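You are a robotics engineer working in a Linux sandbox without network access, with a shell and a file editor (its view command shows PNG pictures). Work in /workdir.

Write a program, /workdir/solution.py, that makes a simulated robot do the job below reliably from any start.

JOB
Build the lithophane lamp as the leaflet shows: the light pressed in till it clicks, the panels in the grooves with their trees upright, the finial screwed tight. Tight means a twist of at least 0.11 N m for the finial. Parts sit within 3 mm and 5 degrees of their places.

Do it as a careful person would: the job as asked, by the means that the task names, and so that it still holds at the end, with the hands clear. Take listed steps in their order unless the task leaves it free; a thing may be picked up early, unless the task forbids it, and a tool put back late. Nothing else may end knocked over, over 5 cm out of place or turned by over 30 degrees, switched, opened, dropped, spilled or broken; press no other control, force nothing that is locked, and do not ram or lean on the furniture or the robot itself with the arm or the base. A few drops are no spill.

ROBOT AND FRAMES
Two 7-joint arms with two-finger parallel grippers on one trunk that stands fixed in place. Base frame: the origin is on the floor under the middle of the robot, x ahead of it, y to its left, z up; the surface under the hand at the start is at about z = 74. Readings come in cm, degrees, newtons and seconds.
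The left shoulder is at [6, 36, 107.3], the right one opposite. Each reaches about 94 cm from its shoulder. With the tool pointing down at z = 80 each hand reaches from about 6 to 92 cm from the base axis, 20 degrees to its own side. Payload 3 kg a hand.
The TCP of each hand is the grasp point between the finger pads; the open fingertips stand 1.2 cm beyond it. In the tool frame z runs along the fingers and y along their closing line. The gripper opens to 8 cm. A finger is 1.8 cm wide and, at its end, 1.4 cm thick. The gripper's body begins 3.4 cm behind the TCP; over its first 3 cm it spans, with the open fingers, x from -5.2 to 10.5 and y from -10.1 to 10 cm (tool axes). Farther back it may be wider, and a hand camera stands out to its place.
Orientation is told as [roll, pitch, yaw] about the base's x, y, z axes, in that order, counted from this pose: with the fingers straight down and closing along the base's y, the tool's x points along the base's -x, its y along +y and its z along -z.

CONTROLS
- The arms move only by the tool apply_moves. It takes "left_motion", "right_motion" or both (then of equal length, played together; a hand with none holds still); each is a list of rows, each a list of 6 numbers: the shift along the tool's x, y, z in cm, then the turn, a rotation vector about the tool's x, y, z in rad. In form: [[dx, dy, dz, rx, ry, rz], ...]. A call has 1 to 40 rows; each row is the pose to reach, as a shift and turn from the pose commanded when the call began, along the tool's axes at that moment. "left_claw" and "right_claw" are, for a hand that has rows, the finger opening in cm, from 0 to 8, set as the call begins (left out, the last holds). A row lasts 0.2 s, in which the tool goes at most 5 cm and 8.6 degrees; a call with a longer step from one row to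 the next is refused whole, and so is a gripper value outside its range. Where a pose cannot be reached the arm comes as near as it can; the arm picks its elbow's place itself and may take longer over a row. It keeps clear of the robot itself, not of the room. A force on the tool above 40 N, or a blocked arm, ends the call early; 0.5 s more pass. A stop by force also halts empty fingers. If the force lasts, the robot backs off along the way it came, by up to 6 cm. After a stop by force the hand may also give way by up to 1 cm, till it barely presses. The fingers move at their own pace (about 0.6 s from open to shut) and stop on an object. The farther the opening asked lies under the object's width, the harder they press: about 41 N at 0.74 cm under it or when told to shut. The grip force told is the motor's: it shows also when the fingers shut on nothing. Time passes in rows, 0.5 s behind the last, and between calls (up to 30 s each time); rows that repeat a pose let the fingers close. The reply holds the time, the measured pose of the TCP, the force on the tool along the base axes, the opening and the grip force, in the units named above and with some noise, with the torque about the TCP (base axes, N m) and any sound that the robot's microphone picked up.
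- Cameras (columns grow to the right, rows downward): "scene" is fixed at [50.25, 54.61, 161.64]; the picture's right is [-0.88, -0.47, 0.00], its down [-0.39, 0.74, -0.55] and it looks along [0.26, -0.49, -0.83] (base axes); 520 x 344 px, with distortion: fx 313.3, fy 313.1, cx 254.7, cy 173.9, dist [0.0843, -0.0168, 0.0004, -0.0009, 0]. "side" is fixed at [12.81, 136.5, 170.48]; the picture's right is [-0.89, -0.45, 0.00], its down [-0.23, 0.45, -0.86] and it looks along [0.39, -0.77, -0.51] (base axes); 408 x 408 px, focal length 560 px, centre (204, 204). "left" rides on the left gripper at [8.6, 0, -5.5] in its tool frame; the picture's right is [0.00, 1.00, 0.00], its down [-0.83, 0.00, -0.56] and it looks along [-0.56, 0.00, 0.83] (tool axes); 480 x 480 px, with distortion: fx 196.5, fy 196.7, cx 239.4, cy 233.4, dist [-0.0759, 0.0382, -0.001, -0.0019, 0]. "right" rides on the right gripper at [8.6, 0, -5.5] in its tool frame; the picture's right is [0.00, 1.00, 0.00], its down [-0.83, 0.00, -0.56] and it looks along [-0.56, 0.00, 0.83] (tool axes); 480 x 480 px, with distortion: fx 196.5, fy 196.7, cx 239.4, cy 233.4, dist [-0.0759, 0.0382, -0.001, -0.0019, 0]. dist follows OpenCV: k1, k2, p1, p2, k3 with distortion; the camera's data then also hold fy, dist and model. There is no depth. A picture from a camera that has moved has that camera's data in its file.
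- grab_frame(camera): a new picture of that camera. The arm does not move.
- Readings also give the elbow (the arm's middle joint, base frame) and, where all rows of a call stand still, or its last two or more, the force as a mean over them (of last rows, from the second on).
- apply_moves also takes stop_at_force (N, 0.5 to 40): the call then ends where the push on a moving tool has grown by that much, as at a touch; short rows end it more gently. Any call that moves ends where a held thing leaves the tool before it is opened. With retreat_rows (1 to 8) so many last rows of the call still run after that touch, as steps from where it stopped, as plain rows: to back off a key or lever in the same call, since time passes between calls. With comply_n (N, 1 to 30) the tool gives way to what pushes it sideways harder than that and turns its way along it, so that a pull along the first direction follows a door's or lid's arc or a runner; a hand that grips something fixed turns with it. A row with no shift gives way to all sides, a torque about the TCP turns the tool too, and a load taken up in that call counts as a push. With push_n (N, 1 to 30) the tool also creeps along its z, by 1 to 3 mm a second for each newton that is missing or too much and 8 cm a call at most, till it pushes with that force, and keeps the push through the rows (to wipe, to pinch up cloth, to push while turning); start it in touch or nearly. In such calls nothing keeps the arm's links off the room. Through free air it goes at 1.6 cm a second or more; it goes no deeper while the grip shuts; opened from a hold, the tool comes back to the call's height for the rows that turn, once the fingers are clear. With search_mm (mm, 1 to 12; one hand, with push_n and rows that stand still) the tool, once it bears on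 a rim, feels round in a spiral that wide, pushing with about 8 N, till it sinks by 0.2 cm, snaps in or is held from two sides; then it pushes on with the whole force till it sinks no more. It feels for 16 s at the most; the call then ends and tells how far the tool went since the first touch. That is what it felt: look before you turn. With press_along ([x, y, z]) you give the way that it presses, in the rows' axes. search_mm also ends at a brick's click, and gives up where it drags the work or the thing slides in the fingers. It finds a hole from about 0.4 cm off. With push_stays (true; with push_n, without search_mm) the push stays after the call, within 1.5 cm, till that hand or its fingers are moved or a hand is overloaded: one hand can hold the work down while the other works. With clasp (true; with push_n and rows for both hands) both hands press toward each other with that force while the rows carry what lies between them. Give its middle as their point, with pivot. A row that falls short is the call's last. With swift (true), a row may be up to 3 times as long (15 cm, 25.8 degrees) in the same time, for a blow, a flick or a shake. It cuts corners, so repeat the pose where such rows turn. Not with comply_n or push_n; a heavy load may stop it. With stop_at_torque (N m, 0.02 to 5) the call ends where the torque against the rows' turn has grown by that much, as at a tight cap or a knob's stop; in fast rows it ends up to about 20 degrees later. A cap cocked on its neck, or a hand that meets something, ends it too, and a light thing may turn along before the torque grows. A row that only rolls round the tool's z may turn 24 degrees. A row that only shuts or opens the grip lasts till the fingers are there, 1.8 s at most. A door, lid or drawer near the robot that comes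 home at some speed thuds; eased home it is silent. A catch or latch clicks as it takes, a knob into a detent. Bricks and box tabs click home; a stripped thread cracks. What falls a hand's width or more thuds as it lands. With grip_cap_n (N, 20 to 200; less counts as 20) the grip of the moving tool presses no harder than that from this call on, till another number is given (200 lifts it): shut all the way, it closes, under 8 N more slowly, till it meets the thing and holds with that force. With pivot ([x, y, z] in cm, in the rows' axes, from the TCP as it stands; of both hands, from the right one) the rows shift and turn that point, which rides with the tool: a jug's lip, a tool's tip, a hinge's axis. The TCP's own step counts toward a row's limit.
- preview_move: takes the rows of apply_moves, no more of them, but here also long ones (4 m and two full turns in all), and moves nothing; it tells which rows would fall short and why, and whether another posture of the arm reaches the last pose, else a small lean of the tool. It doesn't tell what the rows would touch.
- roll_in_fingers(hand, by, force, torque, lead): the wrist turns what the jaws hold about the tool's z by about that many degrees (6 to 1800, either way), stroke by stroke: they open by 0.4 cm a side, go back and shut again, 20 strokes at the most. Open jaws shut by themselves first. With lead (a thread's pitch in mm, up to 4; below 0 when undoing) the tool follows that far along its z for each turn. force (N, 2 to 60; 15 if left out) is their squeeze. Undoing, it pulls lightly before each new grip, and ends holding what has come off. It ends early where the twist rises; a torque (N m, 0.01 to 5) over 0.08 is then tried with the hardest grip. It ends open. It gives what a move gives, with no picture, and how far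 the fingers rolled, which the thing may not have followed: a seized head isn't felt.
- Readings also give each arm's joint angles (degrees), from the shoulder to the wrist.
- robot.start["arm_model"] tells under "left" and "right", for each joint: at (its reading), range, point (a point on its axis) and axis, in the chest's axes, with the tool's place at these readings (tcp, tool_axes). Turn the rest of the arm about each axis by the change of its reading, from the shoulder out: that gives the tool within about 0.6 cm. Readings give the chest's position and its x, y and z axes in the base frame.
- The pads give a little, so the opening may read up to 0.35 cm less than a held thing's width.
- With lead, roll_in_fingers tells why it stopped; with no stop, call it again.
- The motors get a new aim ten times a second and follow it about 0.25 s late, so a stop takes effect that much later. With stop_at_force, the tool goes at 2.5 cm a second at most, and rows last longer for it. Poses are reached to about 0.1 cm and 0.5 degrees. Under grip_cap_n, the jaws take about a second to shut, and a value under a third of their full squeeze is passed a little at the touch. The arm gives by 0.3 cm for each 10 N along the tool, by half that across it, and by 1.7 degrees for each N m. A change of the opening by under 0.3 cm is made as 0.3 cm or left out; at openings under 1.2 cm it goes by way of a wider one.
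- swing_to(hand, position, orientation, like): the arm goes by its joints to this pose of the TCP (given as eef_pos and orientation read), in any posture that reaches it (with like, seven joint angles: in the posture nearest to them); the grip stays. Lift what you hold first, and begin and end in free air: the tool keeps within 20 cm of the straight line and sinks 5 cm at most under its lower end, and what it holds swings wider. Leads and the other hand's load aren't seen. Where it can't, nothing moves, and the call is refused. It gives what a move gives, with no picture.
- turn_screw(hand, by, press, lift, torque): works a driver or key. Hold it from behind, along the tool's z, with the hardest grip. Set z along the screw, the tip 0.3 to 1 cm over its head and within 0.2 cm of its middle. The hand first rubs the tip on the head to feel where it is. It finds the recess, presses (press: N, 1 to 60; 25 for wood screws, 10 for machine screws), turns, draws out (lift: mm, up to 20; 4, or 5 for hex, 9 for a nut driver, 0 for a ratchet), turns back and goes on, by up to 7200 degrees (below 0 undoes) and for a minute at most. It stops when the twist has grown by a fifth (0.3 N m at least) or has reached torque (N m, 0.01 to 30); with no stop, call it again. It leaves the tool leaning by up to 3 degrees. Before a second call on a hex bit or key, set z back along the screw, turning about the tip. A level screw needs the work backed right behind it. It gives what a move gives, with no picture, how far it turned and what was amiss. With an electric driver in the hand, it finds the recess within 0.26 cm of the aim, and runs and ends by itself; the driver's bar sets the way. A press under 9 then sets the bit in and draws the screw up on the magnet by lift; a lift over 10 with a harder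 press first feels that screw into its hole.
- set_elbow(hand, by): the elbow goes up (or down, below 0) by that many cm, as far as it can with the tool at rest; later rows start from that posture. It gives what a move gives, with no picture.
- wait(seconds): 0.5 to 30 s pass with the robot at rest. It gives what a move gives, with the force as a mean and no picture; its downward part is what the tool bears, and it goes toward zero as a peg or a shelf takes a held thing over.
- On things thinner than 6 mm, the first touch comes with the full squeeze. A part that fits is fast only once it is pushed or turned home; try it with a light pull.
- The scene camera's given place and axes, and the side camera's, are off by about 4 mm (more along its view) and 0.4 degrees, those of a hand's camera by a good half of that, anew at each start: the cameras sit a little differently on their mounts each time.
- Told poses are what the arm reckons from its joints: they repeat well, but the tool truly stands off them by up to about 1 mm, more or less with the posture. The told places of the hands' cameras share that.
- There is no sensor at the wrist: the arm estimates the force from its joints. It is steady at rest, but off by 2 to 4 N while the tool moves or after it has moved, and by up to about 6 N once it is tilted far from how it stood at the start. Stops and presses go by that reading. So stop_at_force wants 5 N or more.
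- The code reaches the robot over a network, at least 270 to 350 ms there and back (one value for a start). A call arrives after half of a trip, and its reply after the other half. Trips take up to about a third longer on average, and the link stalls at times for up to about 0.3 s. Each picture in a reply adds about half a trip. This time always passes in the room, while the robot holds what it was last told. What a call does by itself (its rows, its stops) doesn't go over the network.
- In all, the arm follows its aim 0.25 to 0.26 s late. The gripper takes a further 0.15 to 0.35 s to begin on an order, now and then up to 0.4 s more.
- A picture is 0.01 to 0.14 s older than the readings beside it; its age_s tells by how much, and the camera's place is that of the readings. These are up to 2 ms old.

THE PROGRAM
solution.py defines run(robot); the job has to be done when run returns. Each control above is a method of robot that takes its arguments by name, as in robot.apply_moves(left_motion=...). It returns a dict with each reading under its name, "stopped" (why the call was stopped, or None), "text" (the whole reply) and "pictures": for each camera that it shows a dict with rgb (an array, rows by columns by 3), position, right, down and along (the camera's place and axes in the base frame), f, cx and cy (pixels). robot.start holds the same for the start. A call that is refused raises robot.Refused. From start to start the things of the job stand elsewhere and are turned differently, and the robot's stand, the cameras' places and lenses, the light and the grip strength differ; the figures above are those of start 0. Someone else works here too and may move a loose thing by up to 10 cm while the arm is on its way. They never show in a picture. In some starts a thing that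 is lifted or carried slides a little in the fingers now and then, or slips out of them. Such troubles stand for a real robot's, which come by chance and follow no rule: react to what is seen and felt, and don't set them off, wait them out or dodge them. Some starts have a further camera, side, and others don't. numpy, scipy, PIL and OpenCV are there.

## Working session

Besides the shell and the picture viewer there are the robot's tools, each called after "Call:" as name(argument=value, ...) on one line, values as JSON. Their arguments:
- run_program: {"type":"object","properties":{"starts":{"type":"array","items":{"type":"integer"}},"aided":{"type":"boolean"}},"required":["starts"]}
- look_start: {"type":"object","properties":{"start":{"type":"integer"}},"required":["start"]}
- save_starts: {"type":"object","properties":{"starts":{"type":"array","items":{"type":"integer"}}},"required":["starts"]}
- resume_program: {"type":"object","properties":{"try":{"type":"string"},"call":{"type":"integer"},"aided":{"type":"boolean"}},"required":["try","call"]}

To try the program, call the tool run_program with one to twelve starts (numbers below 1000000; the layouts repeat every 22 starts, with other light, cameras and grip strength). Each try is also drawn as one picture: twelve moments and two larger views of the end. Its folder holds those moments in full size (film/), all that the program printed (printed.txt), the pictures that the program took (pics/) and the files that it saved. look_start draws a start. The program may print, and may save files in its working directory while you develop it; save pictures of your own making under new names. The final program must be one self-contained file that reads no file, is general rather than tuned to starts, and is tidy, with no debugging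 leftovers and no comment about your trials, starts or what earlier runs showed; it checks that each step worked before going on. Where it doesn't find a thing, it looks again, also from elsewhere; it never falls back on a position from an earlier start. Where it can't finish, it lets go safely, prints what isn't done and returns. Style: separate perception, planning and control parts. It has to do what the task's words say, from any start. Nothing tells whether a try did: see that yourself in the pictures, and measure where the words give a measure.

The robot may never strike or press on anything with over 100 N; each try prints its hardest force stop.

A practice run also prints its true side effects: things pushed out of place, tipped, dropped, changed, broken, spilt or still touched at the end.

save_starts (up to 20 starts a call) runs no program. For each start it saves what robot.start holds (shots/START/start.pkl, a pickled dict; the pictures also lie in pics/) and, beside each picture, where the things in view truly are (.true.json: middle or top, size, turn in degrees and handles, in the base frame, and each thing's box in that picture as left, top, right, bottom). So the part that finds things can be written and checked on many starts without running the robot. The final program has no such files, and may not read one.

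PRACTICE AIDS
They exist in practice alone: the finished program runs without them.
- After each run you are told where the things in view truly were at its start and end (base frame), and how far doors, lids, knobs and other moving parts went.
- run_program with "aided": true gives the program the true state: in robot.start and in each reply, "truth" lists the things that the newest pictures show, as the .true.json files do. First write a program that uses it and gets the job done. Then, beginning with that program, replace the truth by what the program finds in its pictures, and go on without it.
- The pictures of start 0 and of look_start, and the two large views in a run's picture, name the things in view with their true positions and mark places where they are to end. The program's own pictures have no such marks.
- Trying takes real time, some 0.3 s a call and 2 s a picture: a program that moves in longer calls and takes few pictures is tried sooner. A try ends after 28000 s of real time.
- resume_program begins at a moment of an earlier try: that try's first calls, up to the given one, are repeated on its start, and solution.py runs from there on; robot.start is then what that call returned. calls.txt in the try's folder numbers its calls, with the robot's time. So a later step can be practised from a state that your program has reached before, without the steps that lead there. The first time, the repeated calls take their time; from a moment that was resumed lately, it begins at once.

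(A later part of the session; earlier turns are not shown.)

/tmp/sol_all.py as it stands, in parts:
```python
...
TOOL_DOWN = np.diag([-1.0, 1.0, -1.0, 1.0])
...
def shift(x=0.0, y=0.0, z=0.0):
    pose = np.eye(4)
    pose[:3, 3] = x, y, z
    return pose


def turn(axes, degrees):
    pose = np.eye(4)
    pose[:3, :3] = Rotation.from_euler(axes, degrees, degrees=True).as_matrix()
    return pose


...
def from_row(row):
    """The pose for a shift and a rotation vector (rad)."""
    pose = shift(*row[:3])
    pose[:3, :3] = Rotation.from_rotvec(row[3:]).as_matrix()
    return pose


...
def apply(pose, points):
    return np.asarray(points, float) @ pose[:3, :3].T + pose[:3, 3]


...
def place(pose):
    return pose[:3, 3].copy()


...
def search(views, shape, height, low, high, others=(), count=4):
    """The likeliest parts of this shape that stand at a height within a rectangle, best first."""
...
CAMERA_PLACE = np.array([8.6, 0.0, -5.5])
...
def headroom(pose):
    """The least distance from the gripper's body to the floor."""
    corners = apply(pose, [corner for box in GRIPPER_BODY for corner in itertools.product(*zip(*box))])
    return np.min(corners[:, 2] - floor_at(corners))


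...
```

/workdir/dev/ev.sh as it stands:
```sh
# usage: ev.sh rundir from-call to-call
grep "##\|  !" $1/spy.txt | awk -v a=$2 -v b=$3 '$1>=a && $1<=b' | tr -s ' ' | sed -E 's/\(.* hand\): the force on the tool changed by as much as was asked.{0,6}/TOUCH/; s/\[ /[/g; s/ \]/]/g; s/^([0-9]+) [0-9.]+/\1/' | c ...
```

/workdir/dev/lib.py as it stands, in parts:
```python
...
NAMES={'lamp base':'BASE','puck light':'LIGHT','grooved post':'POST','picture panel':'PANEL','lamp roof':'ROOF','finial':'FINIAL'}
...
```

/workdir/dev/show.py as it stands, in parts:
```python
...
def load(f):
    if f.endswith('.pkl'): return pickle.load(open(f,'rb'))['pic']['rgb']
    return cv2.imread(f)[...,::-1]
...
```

```bash
cd /workdir; sh dev/ev.sh runs/046_start52 30 112; cat > dev/calls.py <<'E'
import pickle,sys
d,h,a,b=sys.argv[1:5]
log=pickle.load(open(d+'/log.pkl','rb'))
for i in range(int(a),int(b)+1):
    n,k,o=log[i]
    if n!='grab_frame' and isinstance(o,dict): print(i,len(k.get(h+'_motion',[])),*[str(o[h+'_'+x]).replace(', ',' ') for x in ('eef_pos','orientation','force','finger_gap')],k.get(h+'_claw',''),o.get('heard') or '',(o['stopped'] or '')[10:90])
E
python dev/calls.py runs/046_start52 left 62 96; echo; sh dev/ev.sh runs/046_start43 135 407 | grep -v "aim\|sunk"
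```

```text
33 ## measure light [85.79 26.67 75.7] s0.24 err [-0.01 0.07 0.1] yaw 0.0 lean 0.0/0
40 ! [86.02, 26.64, 86.44] [-2.4, 1.1, 0.3] thud 
40 ## trouble put the light in test drop
50 ## found light [89.96 25.24 75.62] s0.29 err [0.16 0.04 0.02] yaw 0.0 lean 0.1/180
55 ## measure light [89.84 25.24 75.71] s0.23 err [0.04 0.04 0.11] yaw 0.0 lean 0.0/180
65 ## aim light [79.24 11.38 76.87] s0.00 err [0.04 0.08 -0.33] yaw 0.0 lean 0.0/180
67 ## sunk -0.351
70 ## aim light [79.23 11.37 76.89] s0.00 err [0.03 0.07 -0.31] yaw 0.0 lean 0.1/179
72 ## sunk -0.311
75 ## aim light [79.37 11.45 76.87] s0.00 err [0.07 0.05 -0.33] yaw 0.0 lean 0.1/180
77 ## sunk -0.335
80 ## aim light [79.26 11.28 76.86] s0.00 err [0.06 0.08 -0.34] yaw 0.0 lean 0.2/180
82 ## sunk -0.317
85 ## aim light [79.12 11.37 76.85] s0.00 err [0.02 0.07 -0.35] yaw 0.0 lean 0.2/180
87 ## sunk -0.299
93 ## check light [79.32 11.5 76.42] s0.22 0.195
104 ## click False 1.8 [-15.4 6.4 31.6]
105 ## trouble press the light till it clicks the light has not clicked
62 21 [79.33 11.42 86.12] [-0.2 24.0 -105.7] [-2.4 0.8 2.6] 4.42   
63 14 [79.27 11.44 80.05] [-0.2 24.0 -105.7] [-1.8 1.8 2.3] 4.42   
65 6 [79.23 11.34 78.26] [-0.2 24.0 -105.7] [-1.2 0.5 2.9] 4.42   
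66 3 [79.22 11.33 78.08] [-0.6 24.4 -105.3] [-2.1 1.1 3.1] 4.42   
68 3 [79.27 11.32 79.1] [-0.5 24.4 -105.3] [-1.8 0.9 -0.1] 4.42   
70 3 [79.17 11.32 78.32] [-0.1 24.6 -105.6] [-0.8 0.5 0.2] 4.42   
71 3 [79.19 11.35 78.09] [-0.1 24.7 -105.6] [-0.7 -0.1 0.6] 4.42   
73 3 [79.19 11.34 79.07] [-0.1 24.6 -105.6] [-0.8 0.6 0.4] 4.42   
75 3 [79.29 11.45 78.33] [-0.4 24.5 -105.3] [-0.7 0.7 0.8] 4.42   
76 3 [79.29 11.46 78.07] [-0.4 24.5 -105.4] [-0.5 2.4 0.1] 4.42   
78 2 [79.31 11.35 79.09] [-0.4 24.5 -105.4] [-0.8 0.2 0.2] 4.42   
80 4 [79.17 11.25 78.33] [-0.3 24.5 -105.4] [-1.8 -0.1 2.6] 4.42   
81 3 [79.15 11.25 78.07] [-0.4 24.5 -105.4] [-1.4 0.0 4.3] 4.42   
83 3 [79.15 11.26 79.04] [-0.4 24.5 -105.4] [-1.5 1.9 -0.4] 4.42   
85 3 [79.11 11.28 78.37] [-0.3 24.5 -105.9] [-0.7 1.1 2.4] 4.42   
86 3 [79.07 11.31 78.08] [-0.3 24.5 -105.9] [-1.7 0.8 1.6] 4.42   
88 6 [79.08 11.31 78.08] [-0.6 24.9 -106.0] [-2.1 1.4 1.8] 6.53 6.5  
89 4 [79.07 11.33 86.36] [-0.6 24.9 -106.0] [-1.5 -0.5 0.1] 6.53   
90 11 [78.75 13.4 86.34] [0.0 -0.1 -75.4] [0.3 0.5 -0.4] 8.0 8  
92 18 [77.27 10.85 86.35] [0.1 -0.2 14.9] [-2.0 2.3 1.5] 8.0 8  
94 10 [79.31 11.54 80.58] [-0.1 0.3 -29.9] [-0.3 0.3 1.6] 0.0 0  
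95 6 [79.31 11.54 80.6] [-0.1 0.3 -29.9] [-0.3 0.2 1.5] 0.0 0  

139 ## trouble put the posts in test drop
149 ## found post [69.83 -31.41 75.32] s0.23 err [0.03 0.09 0.02] yaw 0.5 lean 95.0/95
160 ! [67.39, -33.07, 82.02] [-3.2, 1.3, 2.4] 12 (right hand): the force on the tool passed its limit at 86 N (the readin 
160 ## trouble put the posts in the right hand met something
164 ## measure post [73.95 -17.04 79.67] s0.31 err [0.05 0.16 0.07] yaw 0.5 lean 0.0/0
181 ## check post [59.97 8.31 80.25] s0.26 err [-0.03 0.21 0.05] yaw -0.6 lean 0.1/0 0.067
185 ## measure post [81.5 -25.82 79.66] s0.34 err [0. 0.18 0.06] yaw 0.6 lean 0.0/0
192 ## trouble put the posts in test drop
202 ## found post [82.45 -26.95 79.81] s0.30 err [0.05 0.15 0.11] yaw 0.5 lean 18.8/19
206 ## measure post [82.36 -27.02 79.78] s0.37 err [-0.04 0.08 0.08] yaw -0.9 lean 19.1/19
224 ## check post [51.83 8.3 80.23] s0.29 err [-0.07 0.2 0.03] yaw -0.6 lean 0.2/0 0.018
228 ## measure post [82.27 -17.72 79.68] s0.36 err [-0.03 0.18 0.08] yaw 0.2 lean 0.1/0
245 ## check post [59.95 0.17 80.25] s0.28 err [0.05 0.07 0.05] yaw 0.1 lean 0.1/0 0.033
258 ## measure post [69.71 -31.24 75.42] s0.22 err [0.01 0.16 0.12] yaw 0.2 lean 94.6/95
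259 ! [67.52, -32.31, 81.76] [-2.7, 1.1, 3.5] 2 (right hand): the force on the tool passed its limit at 44 N (the reading 
259 ## trouble put the posts in the right hand met something
272 ## measure post [69.72 -31.26 75.43] s0.20 err [0.02 0.14 0.13] yaw 37.1 lean 94.7/95
274 ! [66.57, -32.28, 78.9] [-0.4, -0.5, -3.1] 4 TOUCH
275 ## trouble put the posts in the fingers missed the post
284 ## found post [68.79 -30.56 75.36] s0.16 err [-0.01 0.14 0.06] yaw 0.7 lean 93.2/93
296 ! [65.15, -30.83, 82.3] [-0.3, 2.2, 2.8] 12 (right hand): the force on the tool passed its limit at 42 N (the readin 
296 ## trouble put the posts in the right hand met something
308 ## measure post [68.82 -30.53 75.35] s0.19 err [0.02 0.17 0.05] yaw 0.6 lean 93.3/93
312 ! [64.84, -30.76, 76.36] [-0.2, -1.0, -1.6] 1 (right hand): the force on the tool passed its limit at 40 N (the reading 
312 ## trouble put the posts in the right hand met something
314 ! [63.73, -28.67, 90.58] [-1.5, -1.5, -0.1] thud 
325 ## measure post [68.82 -30.53 75.35] s0.19 err [-0.78 -3.33 -0.15] yaw -28.0 lean 93.3/90
325 ## trouble put the posts in the post is not where it was
333 ## found post [69.64 -27.09 75.61] s0.20 err [0.04 0.11 0.11] yaw 31.4 lean 90.5/90
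345 ## measure post [69.65 -27.11 75.6] s0.21 err [0.05 0.09 0.1] yaw 38.9 lean 90.2/90
355 ## trouble put the posts in the post has to be gripped anew
369 ## measure post [53.97 -33.96 75.02] s0.26 err [-0.03 0.04 0.12] yaw -0.3 lean 90.1/90
376 ! [51.29, -20.72, 96.47] [1.4, -0.4, 0.1] 17 (right hand): the held thing left the tool; the commanded pose is now th thud 
376 ## trouble put the posts in the part slipped out of the fingers
385 ## found post [56.41 -16.2 74.97] s0.23 err [0.11 0.1 0.07] yaw 0.1 lean 89.8/90
397 ## measure post [56.35 -16.22 74.99] s0.26 err [0.05 0.08 0.09] yaw 0.1 lean 89.8/90
406 ## trouble put the posts in the post has to be gripped anew
```

```bash
cd /workdir; cat > /tmp/a.py <<'E'
exec(open('/workdir/dev/lib.py').read())
log=pickle.load(open('runs/046_start43/log.pkl','rb'))
T=lambda o:shift(*o['right_eef_pos'])@turn('xyz',o['right_orientation'])@TOOL_DOWN
for t in log[2][2]['truth']+log[8][2].get('truth',[]):
    if t['name'] not in NAMES: print({k:v for k,v in t.items() if k in('name','centre','size','yaw','foot_top_z')})
for i in (160,259,274,296,312):
    n,k,o=log[i]; a=T(log[i-1][2] if 'right_eef_pos' in log[i-1][2] else log[i-2][2]); r=int(re.search(r'\d+',o['stopped']).group(0)); q=a@from_row(np.array(k['right_motion'][min(r,len(k['right_motion']))-1]))
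    b=[t['centre'] for j in range(i-12,i) for t in (log[j][2].get('truth') or []) if t['name']=='laundry bin'][-1]
    print(i,place(q),Rotation.from_matrix((q@TOOL_DOWN)[:3,:3]).as_euler('xyz',degrees=True),'headroom',headroom(q).round(2),'cam',apply(q,CAMERA_PLACE),b)
E
python /tmp/a.py; sh dev/ev.sh runs/046_start45 120 330 | grep -v "aim\|sunk" | head -32;  sh dev/ev.sh runs/046_start47 120 330 | grep -v "aim\|sunk" | head -40
```

```text
{'name': 'orange t-shirt', 'centre': [81.1, -47.2, 77.6]}
{'name': 'lamp panel board', 'centre': [78.3, -15.6, 75.2], 'size': [30.0, 19.0, 2.4], 'yaw': -96.0, 'foot_top_z': [74.0, 76.4]}
{'name': 'laundry bin', 'centre': [82.0, -47.5, 78.2], 'size': [28.0, 23.0, 8.5], 'yaw': 0.0, 'foot_top_z': [74.0, 82.5]}
{'name': 'lamp roof board', 'centre': [77.8, 35.9, 74.3], 'size': [30.0, 19.0, 0.6], 'yaw': -80.0, 'foot_top_z': [74.0, 74.6]}
{'name': 'lamp roof board', 'centre': [77.8, 35.9, 74.3], 'size': [30.0, 19.0, 0.6], 'yaw': -80.0, 'foot_top_z': [74.0, 74.6]}
{'name': 'orange t-shirt', 'centre': [81.1, -47.2, 77.6]}
{'name': 'lamp panel board', 'centre': [78.3, -15.6, 75.2], 'size': [30.0, 19.0, 2.4], 'yaw': -96.0, 'foot_top_z': [74.0, 76.4]}
{'name': 'laundry bin', 'centre': [82.0, -47.5, 78.2], 'size': [28.0, 23.0, 8.5], 'yaw': 0.0, 'foot_top_z': [74.0, 82.5]}
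160 [ 67.289 -33.089  80.53 ] [-23.898   4.175  41.022] headroom 4.97 cam [ 59.632 -36.798  86.171] [82.0, -47.6, 78.2]
259 [ 66.695 -32.005  80.665] [-26.241   3.725  41.475] headroom 4.91 cam [ 58.894 -35.655  86.146] [82.4, -47.7, 78.2]
274 [ 66.657 -32.363  78.375] [-23.831   4.404  41.979] headroom 2.81 cam [ 59.084 -36.188  84.052] [79.9, -44.2, 78.2]
296 [ 64.786 -30.857  80.308] [-16.456 -12.853  12.017] headroom 4.43 cam [ 55.113 -31.324  83.538] [79.9, -44.2, 78.2]
312 [ 64.84 -30.76  76.35] [-16.4 -12.8  11.7] headroom 0.46 cam [ 55.168 -31.177  79.59 ] [80.4, -44.4, 78.2]
126 ## trouble put the posts in test drop
136 ## found post [73.32 -30.79 75.16] s0.20 err [0.12 0.01 -0.24] yaw 12.0 lean 95.1/96
149 ## measure post [73.26 -30.78 75.36] s0.21 err [0.06 0.02 -0.04] yaw 8.2 lean 95.4/96
151 ! [73.35, -30.76, 78.48] [-0.3, -0.3, 1.6] 5 TOUCH
152 ## trouble put the posts in the fingers missed the post
161 ## found post [73.29 -30.82 75.31] s0.20 err [0.09 -0.02 -0.09] yaw 5.9 lean 95.1/96
174 ## measure post [73.29 -30.78 75.33] s0.22 err [0.09 0.02 -0.07] yaw 9.2 lean 95.4/96
176 ! [73.34, -30.74, 78.45] [-0.2, -0.8, 1.4] 5 TOUCH
177 ## trouble put the posts in the fingers missed the post
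186 ## found post [72.74 -30.76 75.31] s0.17 err [-0.46 0.04 -0.09] yaw 9.7 lean 95.6/96
199 ## measure post [72.74 -30.76 75.31] s0.17 err [-0.46 0.04 -0.09] yaw 9.7 lean 95.6/96
199 ## trouble put the posts in the post is not where it was
207 ## found post [73.34 -30.84 75.19] s0.18 err [0.14 -0.04 -0.21] yaw 3.2 lean 95.2/96
220 ## measure post [73.29 -30.78 75.32] s0.21 err [0.09 0.02 -0.08] yaw 3.3 lean 95.4/96
222 ! [73.31, -30.72, 78.46] [-0.2, -0.4, 2.7] 5 TOUCH
223 ## trouble put the posts in the fingers missed the post
232 ## found post [73.28 -30.81 75.3] s0.21 err [0.08 -0.01 -0.1] yaw 5.7 lean 95.2/96
245 ## measure post [73.27 -30.52 75.39] s0.22 err [0.07 0.28 -0.01] yaw 6.1 lean 95.3/96
247 ! [73.34, -30.51, 78.49] [-1.2, 0.7, -0.1] 5 TOUCH
248 ## trouble put the posts in the fingers missed the post
257 ## found post [84.23 -35.06 74.76] s0.17 err [1.33 -10.16 -4.84] yaw 5.4 lean 89.5/0
261 ## measure post [75.16 -16.37 79.57] s0.32 err [0.16 0.03 -0.03] yaw -0.0 lean 0.1/0
278 ## check post [60.29 7.92 80.24] s0.25 err [0.09 0.02 0.04] yaw -0.7 lean 0.3/0 0.047
282 ## measure post [83.05 -24.88 79.57] s0.35 err [0.15 0.02 -0.03] yaw -0.1 lean 0.1/0
299 ## check post [52.22 7.95 80.2] s0.27 err [0.02 0.05 0.] yaw -0.5 lean 0.4/0 0.042
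303 ## measure post [83.6 -16.88 79.53] s0.36 err [0.2 0.02 -0.07] yaw 0.3 lean 0.1/0
310 ## trouble put the posts in test drop
320 ## found post [78.95 -12.2 75.54] s0.26 err [0.05 0.1 0.04] yaw -13.5 lean 90.1/90
320 ## trouble put the posts in no hand can get at the post
329 ## found post [73.27 -30.64 75.36] s0.23 err [0.07 0.16 -0.04] yaw 9.2 lean 85.0/96
126 ## trouble put the posts in test drop
136 ## found post [86.31 -16.52 79.28] s0.27 err [0.71 0.08 -0.32] yaw 13.8 lean 19.5/16
140 ## measure post [76.53 -25.23 79.59] s0.31 err [-0.07 0.07 -0.01] yaw -0.2 lean 0.1/0
157 ## check post [59.91 8.01 80.18] s0.24 err [-0.09 0.01 -0.02] yaw 0.0 lean 0.3/0 0.036
161 ## measure post [85.49 -16.62 79.6] s0.24 err [-0.11 -0.02 0.] yaw -0.2 lean 16.1/16
161 ## trouble put the posts in no hand can get there
165 ## measure post [84.84 -24.68 79.58] s0.35 err [-0.16 0.02 -0.02] yaw 0.2 lean 0.1/0
182 ## check post [51.8 7.99 80.23] s0.28 err [-0.1 -0.01 0.03] yaw -0.3 lean 0.1/0 0.035
182 ## trouble put the posts in no hand can get at the post
190 ## found post [79.36 -17.21 77.87] s0.24 err [-0.14 -0.01 0.07] yaw -0.6 lean 113.0/67
202 ## measure post [79.41 -17.2 77.83] s0.24 err [-0.09 0. 0.03] yaw -0.2 lean 112.8/67
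211 ## trouble put the posts in the post has to be gripped anew
224 ## measure post [53.66 -21.29 74.93] s0.23 err [-0.14 -0.09 0.03] yaw -0.2 lean 89.9/90
233 ## trouble put the posts in the post has to be gripped anew
247 ## measure post [54.09 -34.07 74.98] s0.23 err [-0.11 -0.07 0.08] yaw 0.3 lean 89.9/90
254 ! [53.99, -23.64, 96.56] [0.7, 1.8, 1.7] 15 (right hand): the held thing left the tool; the commanded pose is now th thud 
254 ## trouble put the posts in the part slipped out of the fingers
272 ## found post [65.9 -29.41 74.9] s0.17 err [0. -0.11 -0.] yaw -0.1 lean 90.5/90
284 ## measure post [65.81 -29.37 74.93] s0.25 err [-0.09 -0.07 0.03] yaw 0.2 lean 90.1/90
293 ## trouble put the posts in the post has to be gripped anew
306 ## measure post [54.18 -34.03 74.91] s0.26 err [-0.02 -0.03 0.01] yaw 0.0 lean 89.9/90
325 ## check post [59.86 -0.09 80.18] s0.26 err [-0.14 -0.09 -0.02] yaw 0.6 lean 0.2/0 0.026
329 ## measure post [85.44 -16.61 79.59] s0.28 err [-0.16 0.09 -0.11] yaw 0.8 lean 16.6/17
```

```bash
cd /workdir && wc -l src/* && cat src/50_plan.py
```

```text
  111 src/10_geometry.py
  267 src/20_shapes.py
  210 src/30_fit.py
  109 src/40_find.py
  111 src/42_fallen.py
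   96 src/45_lamp.py
  253 src/50_plan.py
  127 src/60_control.py
  152 src/65_scout.py
  143 src/67_handler.py
  208 src/70_job.py
 1787 total
# --------------------------------------------------------------------------------------
# Planning
# --------------------------------------------------------------------------------------

SHOULDER = {"left": np.array([6.0, 36.0, 107.3]), "right": np.array([6.0, -36.0, 107.3])}
OUTWARD = {"left": 1, "right": -1}
ELBOW_RISE = np.array([0.0, 0.0, 25.0])
ARM_LENGTH = 70.5
ROW_TURN = 7.5
TRAVEL_HEIGHT = TABLE + 22.5
MIDDLE = 4.0
PARKING = {side: np.array([50.0, MIDDLE + 35 * OUTWARD[side], TABLE + 28]) for side in SHOULDER}
ROLLS = range(-32, 33, 8)
GRIPPER_BODY = [((-5.2, -10.1, -40), (3.5, 10.1, -3.4)), ((0, -3.5, -40), (10.5, 3.5, -3.4))]
CAMERA_PLACE = np.array([8.6, 0.0, -5.5])
CAMERA_AXIS = np.array([-0.56, 0.0, 0.83])


def tool_pose(position, yaw=0.0, tilt=0.0):
    """Fingers down and the camera on the robot's side; tilt swings the fingers outward."""
    return upright(position, yaw) @ turn("y", -tilt) @ TOOL_DOWN


def bearing(side, position):
    return heading(position - SHOULDER[side])


def nearer_side(position, sides=SHOULDER):
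    return min(sides, key=lambda side: length(position - SHOULDER[side]))


def wrist_roll(side, pose):
    """About how far the last joint stands from the middle of its range."""
    return wrap(heading(local(pose, SHOULDER[side] + ELBOW_RISE)) + 45 * OUTWARD[side])


def stretch(side, pose):
    """The distance from the shoulder to the wrist."""
    x, y, z = local(pose, SHOULDER[side])
    return np.hypot(np.hypot(x, y) - 8.8, z + 20.7)


def inward(side, position):
    """The level direction from a position to the shoulder."""
    return unit((SHOULDER[side] - position) * (1, 1, 0))


def reachable(side, pose, reserve=0):
    """Whether an arm gets to a pose while the other is parked."""
    return (stretch(side, pose) < ARM_LENGTH - reserve and abs(wrist_roll(side, pose)) < 155
            and pose[:3, 2] @ inward(side, place(pose)) > -0.68
            and all(length(pose[:2, 3] - PARKING[other][:2]) > 19 for other in PARKING if other != side))


def drawn_in(side, pose):
    """The pose, brought nearer if the arm is too short for it."""
    return shift(*1.1 * max(stretch(side, pose) - ARM_LENGTH, 0) * inward(side, place(pose))) @ pose


def straight_path(side, start, goal, step):
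    """Poses from start to goal, one for each row, turning the way that the wrist allows."""
    change = relative(start, goal)
    rolls = wrist_roll(side, start), wrist_roll(side, goal)

    def poses(count):
        for share in np.arange(1, count + 1) / count:
            pose = start @ from_row(share * np.r_[place(change), swing_to(change[:3, 2])])
            yield pose @ turn("z", wrist_roll(side, pose) - np.interp(share, (0, 1), rolls))

    fastest = 10 * max(length(to_row(relative(*pair))[3:]) for pair in itertools.pairwise([start, *poses(10)]))
    return list(poses(int(max(length(place(change)) / step, np.degrees(fastest) / ROW_TURN)) + 1))


def viewpoint(target, yaw, distance, tilt=0.0):
    """The tool pose that aims the hand camera at a point."""
    return tool_pose(target, yaw, tilt) @ shift(*-(CAMERA_PLACE + distance * CAMERA_AXIS))


def floor_at(points):
    """The height that the gripper's body stays above: bare table nearby, then the boards, and things all round."""
    x, y = points[:, 0], points[:, 1]
    return TABLE + np.where(x < 66, 0, np.where((x < 95) & (y > -36.5), 2.4, 9))


def tip_drop(pose):
    """How far the fingertips reach below the TCP."""
    return 1.2 * abs(pose[2, 2]) + 0.9 * abs(pose[2, 0])


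def headroom(pose):
    """The least distance from the gripper's body to the floor."""
    corners = apply(pose, [corner for box in GRIPPER_BODY for corner in itertools.product(*zip(*box))])
    return np.min(corners[:, 2] - floor_at(corners))


def clearance(pose, opening, obstacles):
    """The least distance from the gripper to the edges of some parts, and from its body to the floor."""
    points = local(pose, np.vstack([(0, 0, 0), *(part.edge_points() for part in obstacles)]))
    points[:, 1] = abs(points[:, 1])
    fingers = [((-1.2, 0, -3.4), (1.2, opening / 2 + 3.5, -1.0)), ((-0.9, 0, -1.0), (0.9, opening / 2 + 1.4, 1.2))]
    return min(headroom(pose), *(length(points - np.clip(points, *box)).min() for box in GRIPPER_BODY + fingers))


def best_pose(options, opening, obstacles, suits=None):
    """Of some (side, tool pose) that suit, the one that is clear of things, near to plumb and easy to reach."""
    rated = []
    for side, pose in options:
        room = min(clearance(pose, opening, obstacles), 1.5)
        off_line = (wrist_roll(side, pose) - 35 * OUTWARD[side]) / 70
        lean = lean_of(pose @ TOOL_DOWN) + 60 * abs(pose[2, 1])
        cost = lean / 10 + off_line ** 2 + length(place(pose) - SHOULDER[side]) / 10
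        if room > 0.05:
            rated.append((cost - 3 * room, (side, pose)))
    return next(filter(suits, (option for _, option in sorted(rated, key=lambda rating: rating[0]))), None)


def upward(frame):
    """The direction square to a frame's y axis that is nearest to straight up."""
    return unit((0, 0, 1) - frame[2, 1] * frame[:3, 1])


def approaches(frames, top, tilts=range(-60, 53, 4), bite=2.0, floor=0.0):
    """Every (side, tool pose) at some frames that comes from above and can be lifted to a height.

    The fingertips go no farther than bite below a frame, and the lower one stays above the floor.
    """
    for side, frame, tilt in itertools.product(SHOULDER, frames, tilts):
        pose = frame @ tool_pose((0, 0, 0), tilt=tilt)
        depth = min(bite, frame[2, 3] - floor - 3.1 * abs(frame[2, 1]))
        if pose[2, 2] < -0.6 and depth > -0.35:
            pose = shift(*upward(frame) / upward(frame)[2] * max(tip_drop(pose) - depth, 0)) @ pose
            if reachable(side, pose) and reachable(side, at_height(pose, top)):
                yield side, pose


def tip_limits(lamp, part):
    """The bite and the floor for the fingertips at a loose part."""
    if lamp.covers(part.point()):
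        floor = lamp.base.point(z=HANDLING[part.shape].rim)[2] + 0.15
    else:
        floor = min(part.edge_points()[:, 2].min(), BOARD) + (-0.2 if part.shape is PANEL else 0.15)
    return {"bite": (0.35 if part.shape is PANEL else 0.6) if is_toppled(part) else 2.0, "floor": floor}


def grip_frames(part, rolls=(0,)):
    """A part's poses with y along each line that the fingers can close on.

    They roll a toppled post as they shut, so that line may be level or any of the rolls off it.
    """
    if part.shape is POST and is_toppled(part):
        return [part.pose @ turn("z", heading(part.pose[2]) + yaw + roll) for yaw in (0, 180) for roll in rolls]
    return [part.pose @ turn("z", yaw) for yaw in symmetric_yaws(part.shape)]


def as_gripped(part, pose):
    """A part's pose once the fingers have shut on it at a tool pose."""
    return max(grip_frames(part, ROLLS), key=lambda frame: frame[:3, 1] @ pose[:3, 1])


def grasps(lamp, part):
    """The ways to take a part so that it can be put in."""
    frames = [frame @ shift(z=HANDLING[part.shape].grip) for frame in grip_frames(part)]
    return approaches(frames, TRAVEL_HEIGHT, **tip_limits(lamp, part))


def makeshift_grasps(lamp, part):
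    """The ways to take a toppled part anywhere along its length."""
    heights = np.arange(1, part.shape.height) if is_toppled(part) else []
    frames = [frame @ shift(z=z) for frame in grip_frames(part, ROLLS) for z in heights]
    return approaches(frames, TRAVEL_HEIGHT, range(-180, 180, 10), **tip_limits(lamp, part))


def is_ready(shape, grip):
    """Whether a part is held near its top, from above when it is upright, and a tall one with its side in view."""
    in_view = shape not in HOLDERS or length(local(grip, CAMERA_PLACE)[:2]) > 5
    return in_view and local(grip, (0, 0, 0))[2] > HANDLING[shape].grip - 1 and grip[2, 2] < -0.45


def sink_of(lamp, shape, entered):
    """How far the tool may go down from the pose at which a held part enters its seat."""
    lowest = lamp.base.point(z=HANDLING[shape].rim)[2] + 0.15 + tip_drop(entered)
    return min(HANDLING[shape].depth - 0.05, entered[2, 3] - lowest)


def plan_insertion(bench, side, shape, grip, reserve=0):
    """The first free seat that a part can be put into as it is gripped, and its pose on entering, if there is any."""
    lamp, obstacles = bench.lamp, bench.loose if shape in (LIGHT, FINIAL) else bench.things()
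    for spot in lamp.free_spots(shape, SHOULDER[side]):
        ways = [lamp.entry_of(shape, spot) @ turn("z", yaw) @ np.linalg.inv(grip) for yaw in symmetric_yaws(shape)]
        ends = [(side, raised(pose, -sink_of(lamp, shape, pose))) for pose in ways if reachable(side, pose, reserve)]
        choice = best_pose(ends, 0, obstacles)
        if choice and is_ready(shape, grip):
            return spot, at_height(choice[1], ways[0][2, 3]) @ grip
    return None


def plan_ready_grasp(bench, part):
    """The best (side, tool pose) to take a loose part so that it goes in without a new grip."""
    def goes_in(option):
        return plan_insertion(bench, option[0], part.shape, relative(option[1], as_gripped(part, option[1])), reserve=1)

    return best_pose(grasps(bench.lamp, part), HANDLING[part.shape].opening, bench.things(part), goes_in)


def lay_downs(side, shape, grip):
    """The ways to lay a held post or panel on the bare table."""
    height = TABLE + shape.edges[:, 0].max()
    for y, yaw, tip in itertools.product((25, 38), range(0, 360, 30), (-90, 90)):
        middle = upright((54, MIDDLE + y * OUTWARD[side], height), yaw) @ turn("y", tip)
        pose = middle @ shift(z=-shape.height / 2) @ np.linalg.inv(grip)
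        if pose[2, 2] < -0.6 and reachable(side, pose) and headroom(pose) > 0.3:
            yield side, pose


def plan_lay_down(bench, side, shape, grip):
    """The best (side, tool pose) to lay a held part by itself so that the next grip will do, even if it turns a bit."""
    def will_do(option):
        lying = [Part(shape, swivelled(option[1], yaw) @ grip) for yaw in (-10, 10)]
        return (all(length(lying[0].middle() - other.middle()) > 11 for other in bench.things())
                and all(plan_ready_grasp(bench, part) for part in lying))

    return best_pose(lay_downs(side, shape, grip), 8, bench.things(), will_do)


def plan_grasp(bench, part):
    """The best (side, tool pose) to take a loose part, if need be only to set it down for a new grip."""
    def can_lay_down(option):
        return any(lay_downs(option[0], part.shape, relative(option[1], as_gripped(part, option[1]))))

    opening, obstacles = HANDLING[part.shape].opening, bench.things(part)
    return (plan_ready_grasp(bench, part)
            or best_pose(makeshift_grasps(bench.lamp, part), opening, obstacles, can_lay_down)
            or best_pose(makeshift_grasps(bench.lamp, part), opening, bench.things(part, *bench.holders), can_lay_down)
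            or best_pose(grasps(bench.lamp, part), opening, obstacles))


def way_out(part):
    """The direction in which a part is lifted, and against which the fingers come to it."""
    return upward(part.pose) if is_toppled(part) else part.pose[:3, 2]


def symmetric_yaws(shape):
    return range(0, 360, shape.symmetry or 15)


def squared(part, pose):
    """The same pose of a symmetric part, told so that its y axis lies nearest to that of another pose."""
    change = yaw_of(relative(part.pose, pose))
    if part.shape.symmetry:
        change -= wrap(change, part.shape.symmetry)
    return part.pose @ turn("z", change)
```

```bash
cd /workdir && cat src/60_control.py src/65_scout.py
```

```text
# --------------------------------------------------------------------------------------
# Control
# --------------------------------------------------------------------------------------

class Trouble(Exception):
    """A step did not go as planned."""


class Slipped(Trouble):
    """The held part has left the fingers."""


class LampMoved(Trouble):
    """The lamp does not stand where it was last seen."""


class Link:
    """The robot, its latest readings, and whether the last catch that was heard took or let go."""

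    def __init__(self, robot):
        self.robot, self.readings = robot, dict(robot.start)
        self.latched = self.sprung = False

    def call(self, control, **arguments):
        try:
            reply = getattr(self.robot, control)(**arguments)
        except self.robot.Refused as refusal:
            raise Trouble(f"the robot refused: {refusal}") from refusal
        self.readings.update(reply)
        for sound in re.findall("snap|click|pop", str(reply.get("heard"))):
            self.latched, self.sprung = sound != "pop", sound == "pop"
        return reply


class Arm:
    """One arm with its gripper and camera. aim is the pose that it was last told to hold."""

    def __init__(self, link, side):
        self.link, self.side, self.mount = link, side, Mount()
        self.aim = self.pose

    def reading(self, name):
        return np.array(self.link.readings[f"{self.side}_{name}"])

    @property
    def pose(self):
        return shift(*self.reading("eef_pos")) @ turn("xyz", self.reading("orientation")) @ TOOL_DOWN

    @property
    def gap(self):
        return float(self.reading("finger_gap"))

    @property
    def force(self):
        return length(self.reading("force"))

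    def holds(self, shape):
        return abs(self.gap - HANDLING[shape].width) < 0.4

    def look(self):
        picture = self.link.call("grab_frame", camera=self.side)["pictures"][self.side]
        return View(picture, self.mount, Part(hand_shape(self.gap), self.pose))

    def _play(self, poses, claw=None, **options):
        """Sends one call; tells whether it ran to its end rather than to a touch."""
        options[f"{self.side}_motion"] = [to_row(relative(self.aim, pose)).round(5).tolist() for pose in poses]
        if claw is not None:
            options[f"{self.side}_claw"] = claw
        stopped = self.link.call("apply_moves", **options)["stopped"]
        error = to_row(relative(poses[-1], self.pose))
        if self.force > 8 and not stopped:
            self.aim = poses[-1]
        elif stopped or length(error[:3]) > 0.45 or length(error[3:]) > 0.02:
            self.aim = self.pose
        elif not np.allclose(self.aim, poses[-1]):
            self.aim = poses[-1] @ from_row(error / 3)
        if stopped and "left the tool" in stopped:
            raise Slipped("the part slipped out of the fingers")
        if stopped and "stop_at_force" not in options:
            raise Trouble(f"the {self.side} hand met something")
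        return not stopped

    def move(self, *goals, step=3.5, **options):
        poses = [self.aim]
        for goal in goals:
            poses += straight_path(self.side, poses[-1], goal, step) + [goal]
        return all(self._play(straight_path(self.side, self.aim, poses[k], step) + poses[k + 1:k + 21], **options)
                   for k in range(1, len(poses), 21))

    def set_fingers(self, opening):
        """Shuts or opens the fingers; where they open against something, they come off it again."""
        self._play([self.aim] * 6, claw=opening)
        if self.gap < opening - 0.3:
            self._play([self.aim] * 6, claw=max(self.gap - 0.5, 0))

    def shut_gently(self):
        """Meets what is between the fingers slowly, and only then grips it hard."""
        for cap in (20, 200):
            self._play([self.aim] * 7, claw=0, grip_cap_n=cap)

    def feel(self, goal, step=0.3, force=6):
        """Moves slowly until it touches something; tells whether it came through without."""
        return self.move(goal, step=step, stop_at_force=force)

    def travel(self, goal, **options):
        """Goes up, across above everything on the table, and down."""
        height = max(TRAVEL_HEIGHT, min(goal[2, 3], self.aim[2, 3]))
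        over = [at_height(pose, max(height, pose[2, 3])) for pose in (self.aim, goal)]
        self.move(*over, goal, **options)

    def roll(self, degrees, torque):
        """Screws what is between the fingers down; tells whether it came to resist."""
        reply = self.link.call("roll_in_fingers", hand=self.side, by=degrees, force=15, torque=torque, lead=1.25)
        self.aim = self.pose
        return bool(reply["stopped"])

    def twist(self, degrees):
        """Turns what is between the fingers a little, lets go, and tells the twist that it held against."""
        self.set_fingers(0)
        self._play([self.aim @ turn("z", angle) for angle in np.linspace(0, degrees, 12)])
        self.link.call("wait", seconds=1)
        loaded = self.reading("torque")[2]
        self.set_fingers(4)
        self.link.call("wait", seconds=1)
        return loaded - self.reading("torque")[2]


class Scout:
    """Carries the hand cameras about, to find the loose parts and to measure the lamp."""

    def __init__(self, robot):
        self.link, self.bench = Link(robot), Bench()
        self.lamp = self.bench.lamp
        self.arms = {side: Arm(self.link, side) for side in SHOULDER}
        self.arm = self.arms["left"]
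        self.held = None
        self.grip = None  # the pose of the held part in the tool's frame
        self.search_yaws = itertools.cycle((20, -20, 0))

    def note(self, *a):
        pass

    def use(self, side):
        """Parks the other arm and goes on with this one."""
        if self.arm.side != side:
            self.park()
            self.arm = self.arms[side]

    def park(self):
        self.arm.travel(tool_pose(PARKING[self.arm.side]))

    def take(self, choice):
        """Goes on with the arm of a chosen (side, tool pose), and gives that pose."""
        if choice is None:
            raise Trouble("no hand can get there")
        self.use(choice[0])
        return choice[1]

    def look_from(self, pose, travel=False):
        """Takes a picture from a tool pose, or from as near to it as is free and within reach."""
        arm, claw = self.arm, None if self.held else 8
        while clearance(pose, 8, self.bench.things()) < 1.5:
            pose = raised(pose, 1)
        pose = drawn_in(arm.side, pose)
        top = max(pose[2, 3], arm.aim[2, 3])
        if top > arm.aim[2, 3] and arm.gap < 7.5:
            arm.move(at_height(arm.aim, top))
        if travel or lean_of(arm.aim @ TOOL_DOWN) > 25:
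            arm.travel(pose, claw=claw)
        else:
            arm.move(at_height(arm.aim, top), at_height(pose, top), pose, claw=claw)
        view = arm.look()
        if self.held:
            view.hand = joined([view.hand, Part(self.held.shape, arm.pose @ self.grip)])
        return view

    def sweep(self, side, shapes, x=80, distance=31):
        """Looks over one arm's half of the table, and notes the loose parts of these shapes."""
        self.use(side)
        views = [self.look_from(viewpoint((x, MIDDLE + y * OUTWARD[side], TABLE + 5), 0, distance, 7), travel=True)
                 for y in (34, 20, 6)]
        self.arm.mount.cast = colour_cast(views)
        near, far = sorted(MIDDLE + y * OUTWARD[side] for y in (-12, 56))
        for shape in shapes:
            racked, height = shape in HOLDERS, TABLE if shape is BASE else BOARD
            found = search(views, shape, height, (45, near), (93, far), [RACK] * racked, 7 if racked else 3)
            self.bench.remember(shape, [part for part in found if is_in_most(views, part)])

    def look_round(self, point):
        """Pictures of a point from four sides, other ones each time."""
        ahead = bearing(self.arm.side, point) + next(self.search_yaws)
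        return [self.look_from(viewpoint(point, ahead + yaw, 25, tilt), travel=True)
                for yaw, tilt in ((-45, 0), (-15, 10), (15, -8), (45, 0))]

    def look_for(self, lost):
        """Looks all round the place where a part was last."""
        bench, shape, spot = self.bench, lost.shape, np.r_[lost.point()[:2], BOARD]
        self.use(nearer_side(spot))
        views = self.look_round(spot + (0, 0, 2))
        if shape in HOLDERS:
            found = search_fallen(views, shape, spot, bench.things())
        else:
            found = [part for height in (BOARD, TABLE)
                     for part in search(views, shape, height, spot - 13, spot + 13, bench.things())]
        if found:
            bench.loose.insert(0, max(found, key=lambda part: part.support))
            bench.lost.remove(lost)
            self.note("found", bench.loose[0])

    def find(self, shape):
        """The loose parts of a shape; looks for lost ones first, and everywhere if there is none."""
        bench = self.bench
        bench.lost = [part for part in bench.lost if bench.missing(part.shape)]
        for lost in of_shape(shape, bench.lost):
            if bench.missing(shape):
                self.look_for(lost)
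        sides = sorted(self.arms, key=lambda side: side != self.arm.side)
        for (x, distance), side in itertools.product(((80, 31), (80, 24), (66, 31)), sides):
            if not of_shape(shape, bench.loose):
                self.sweep(side, [shape], x, distance)
        if not of_shape(shape, bench.loose):
            raise Trouble(f"no {shape.name} is to be seen")
        return of_shape(shape, bench.loose)

    def measure(self, part):
        """Looks at a loose part from close by, last from just above where it is to be gripped."""
        hover = raised(self.take(plan_grasp(self.bench, part)), 4)
        aside = swivelled(hover, -np.copysign(40, wrist_roll(self.arm.side, hover))) @ shift(4)
        views = self.look_round(part.middle()) if is_toppled(part) else []
        views += [self.look_from(raised(aside, 3), travel=True), self.look_from(hover)]
        found = locate_closely(views, part, self.bench.things(part))
        self.note("measure", part)
        if not found:
            self.bench.lose(part)
            if is_racked(part):
                self.bench.forget_rack()
                self.sweep(self.arm.side, HOLDERS)
            raise Trouble(f"the {part.shape.name} is not where it was")

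    def track_lamp(self, views, radius, mount=None):
        if not self.lamp.track(views, radius, [self.held] if self.held else [], mount):
            raise LampMoved("the lamp is not where it was")

    def search_lamp(self):
        """Looks for the lamp from above and past any held part, all round its last place."""
        for x in (12, 4, 20) if self.held else (0, -8, 8):
            views = [self.look_from(viewpoint(self.lamp.base.point() + (x, y, 5), 0, 31, 7), travel=True)
                     for y in (-7, 7)]
            if self.lamp.track(views, 13):
                return

    def calibrate(self, side):
        """Finds how this arm's camera is mounted, from pictures of the base all round."""
        self.use(side)
        middle = self.lamp.base.point()
        centre = middle + 3 * inward(side, middle)
        stations = [(0, 20), (0, 10), (80, 10), (-85, 10), (-170, 10), (-170, 21), (-80, 21)]
        poses = [tool_pose(centre + (0, 0, z), bearing(side, middle) + yaw * OUTWARD[side]) for yaw, z in stations]
        self.arm.mount = mount = Mount(self.arm.mount.cast)
        try:
            self.track_lamp([self.look_from(pose, travel=pose is poses[0]) for pose in poses], 1.0, mount)
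            mount.known = True
        finally:
            self.arm.mount = mount if mount.known else Mount(mount.cast)

    def inspect(self):
        """Measures the lamp as it stands, from two sides."""
        side, lamp = self.arm.side, self.lamp
        roofed = lamp.count(ROOF)
        height = 9 if roofed else 6 if lamp.count(POST) else 2
        yaw = yaw_of(squared(lamp.base, turn("z", bearing(side, lamp.base.point()) / 2)))
        poses = [viewpoint(lamp.base.point(z=height), yaw - angle * OUTWARD[side], 19 + 5 * roofed, 15 * roofed)
                 for angle in (0, 90)]
        poses.sort(key=lambda pose: abs(wrap(yaw_of(pose) - yaw_of(self.arm.aim))))
        views = [self.look_from(pose, travel=length(place(pose) - place(self.arm.aim)) > 20) for pose in poses]
        self.track_lamp(views, 1.5)
        return views
```

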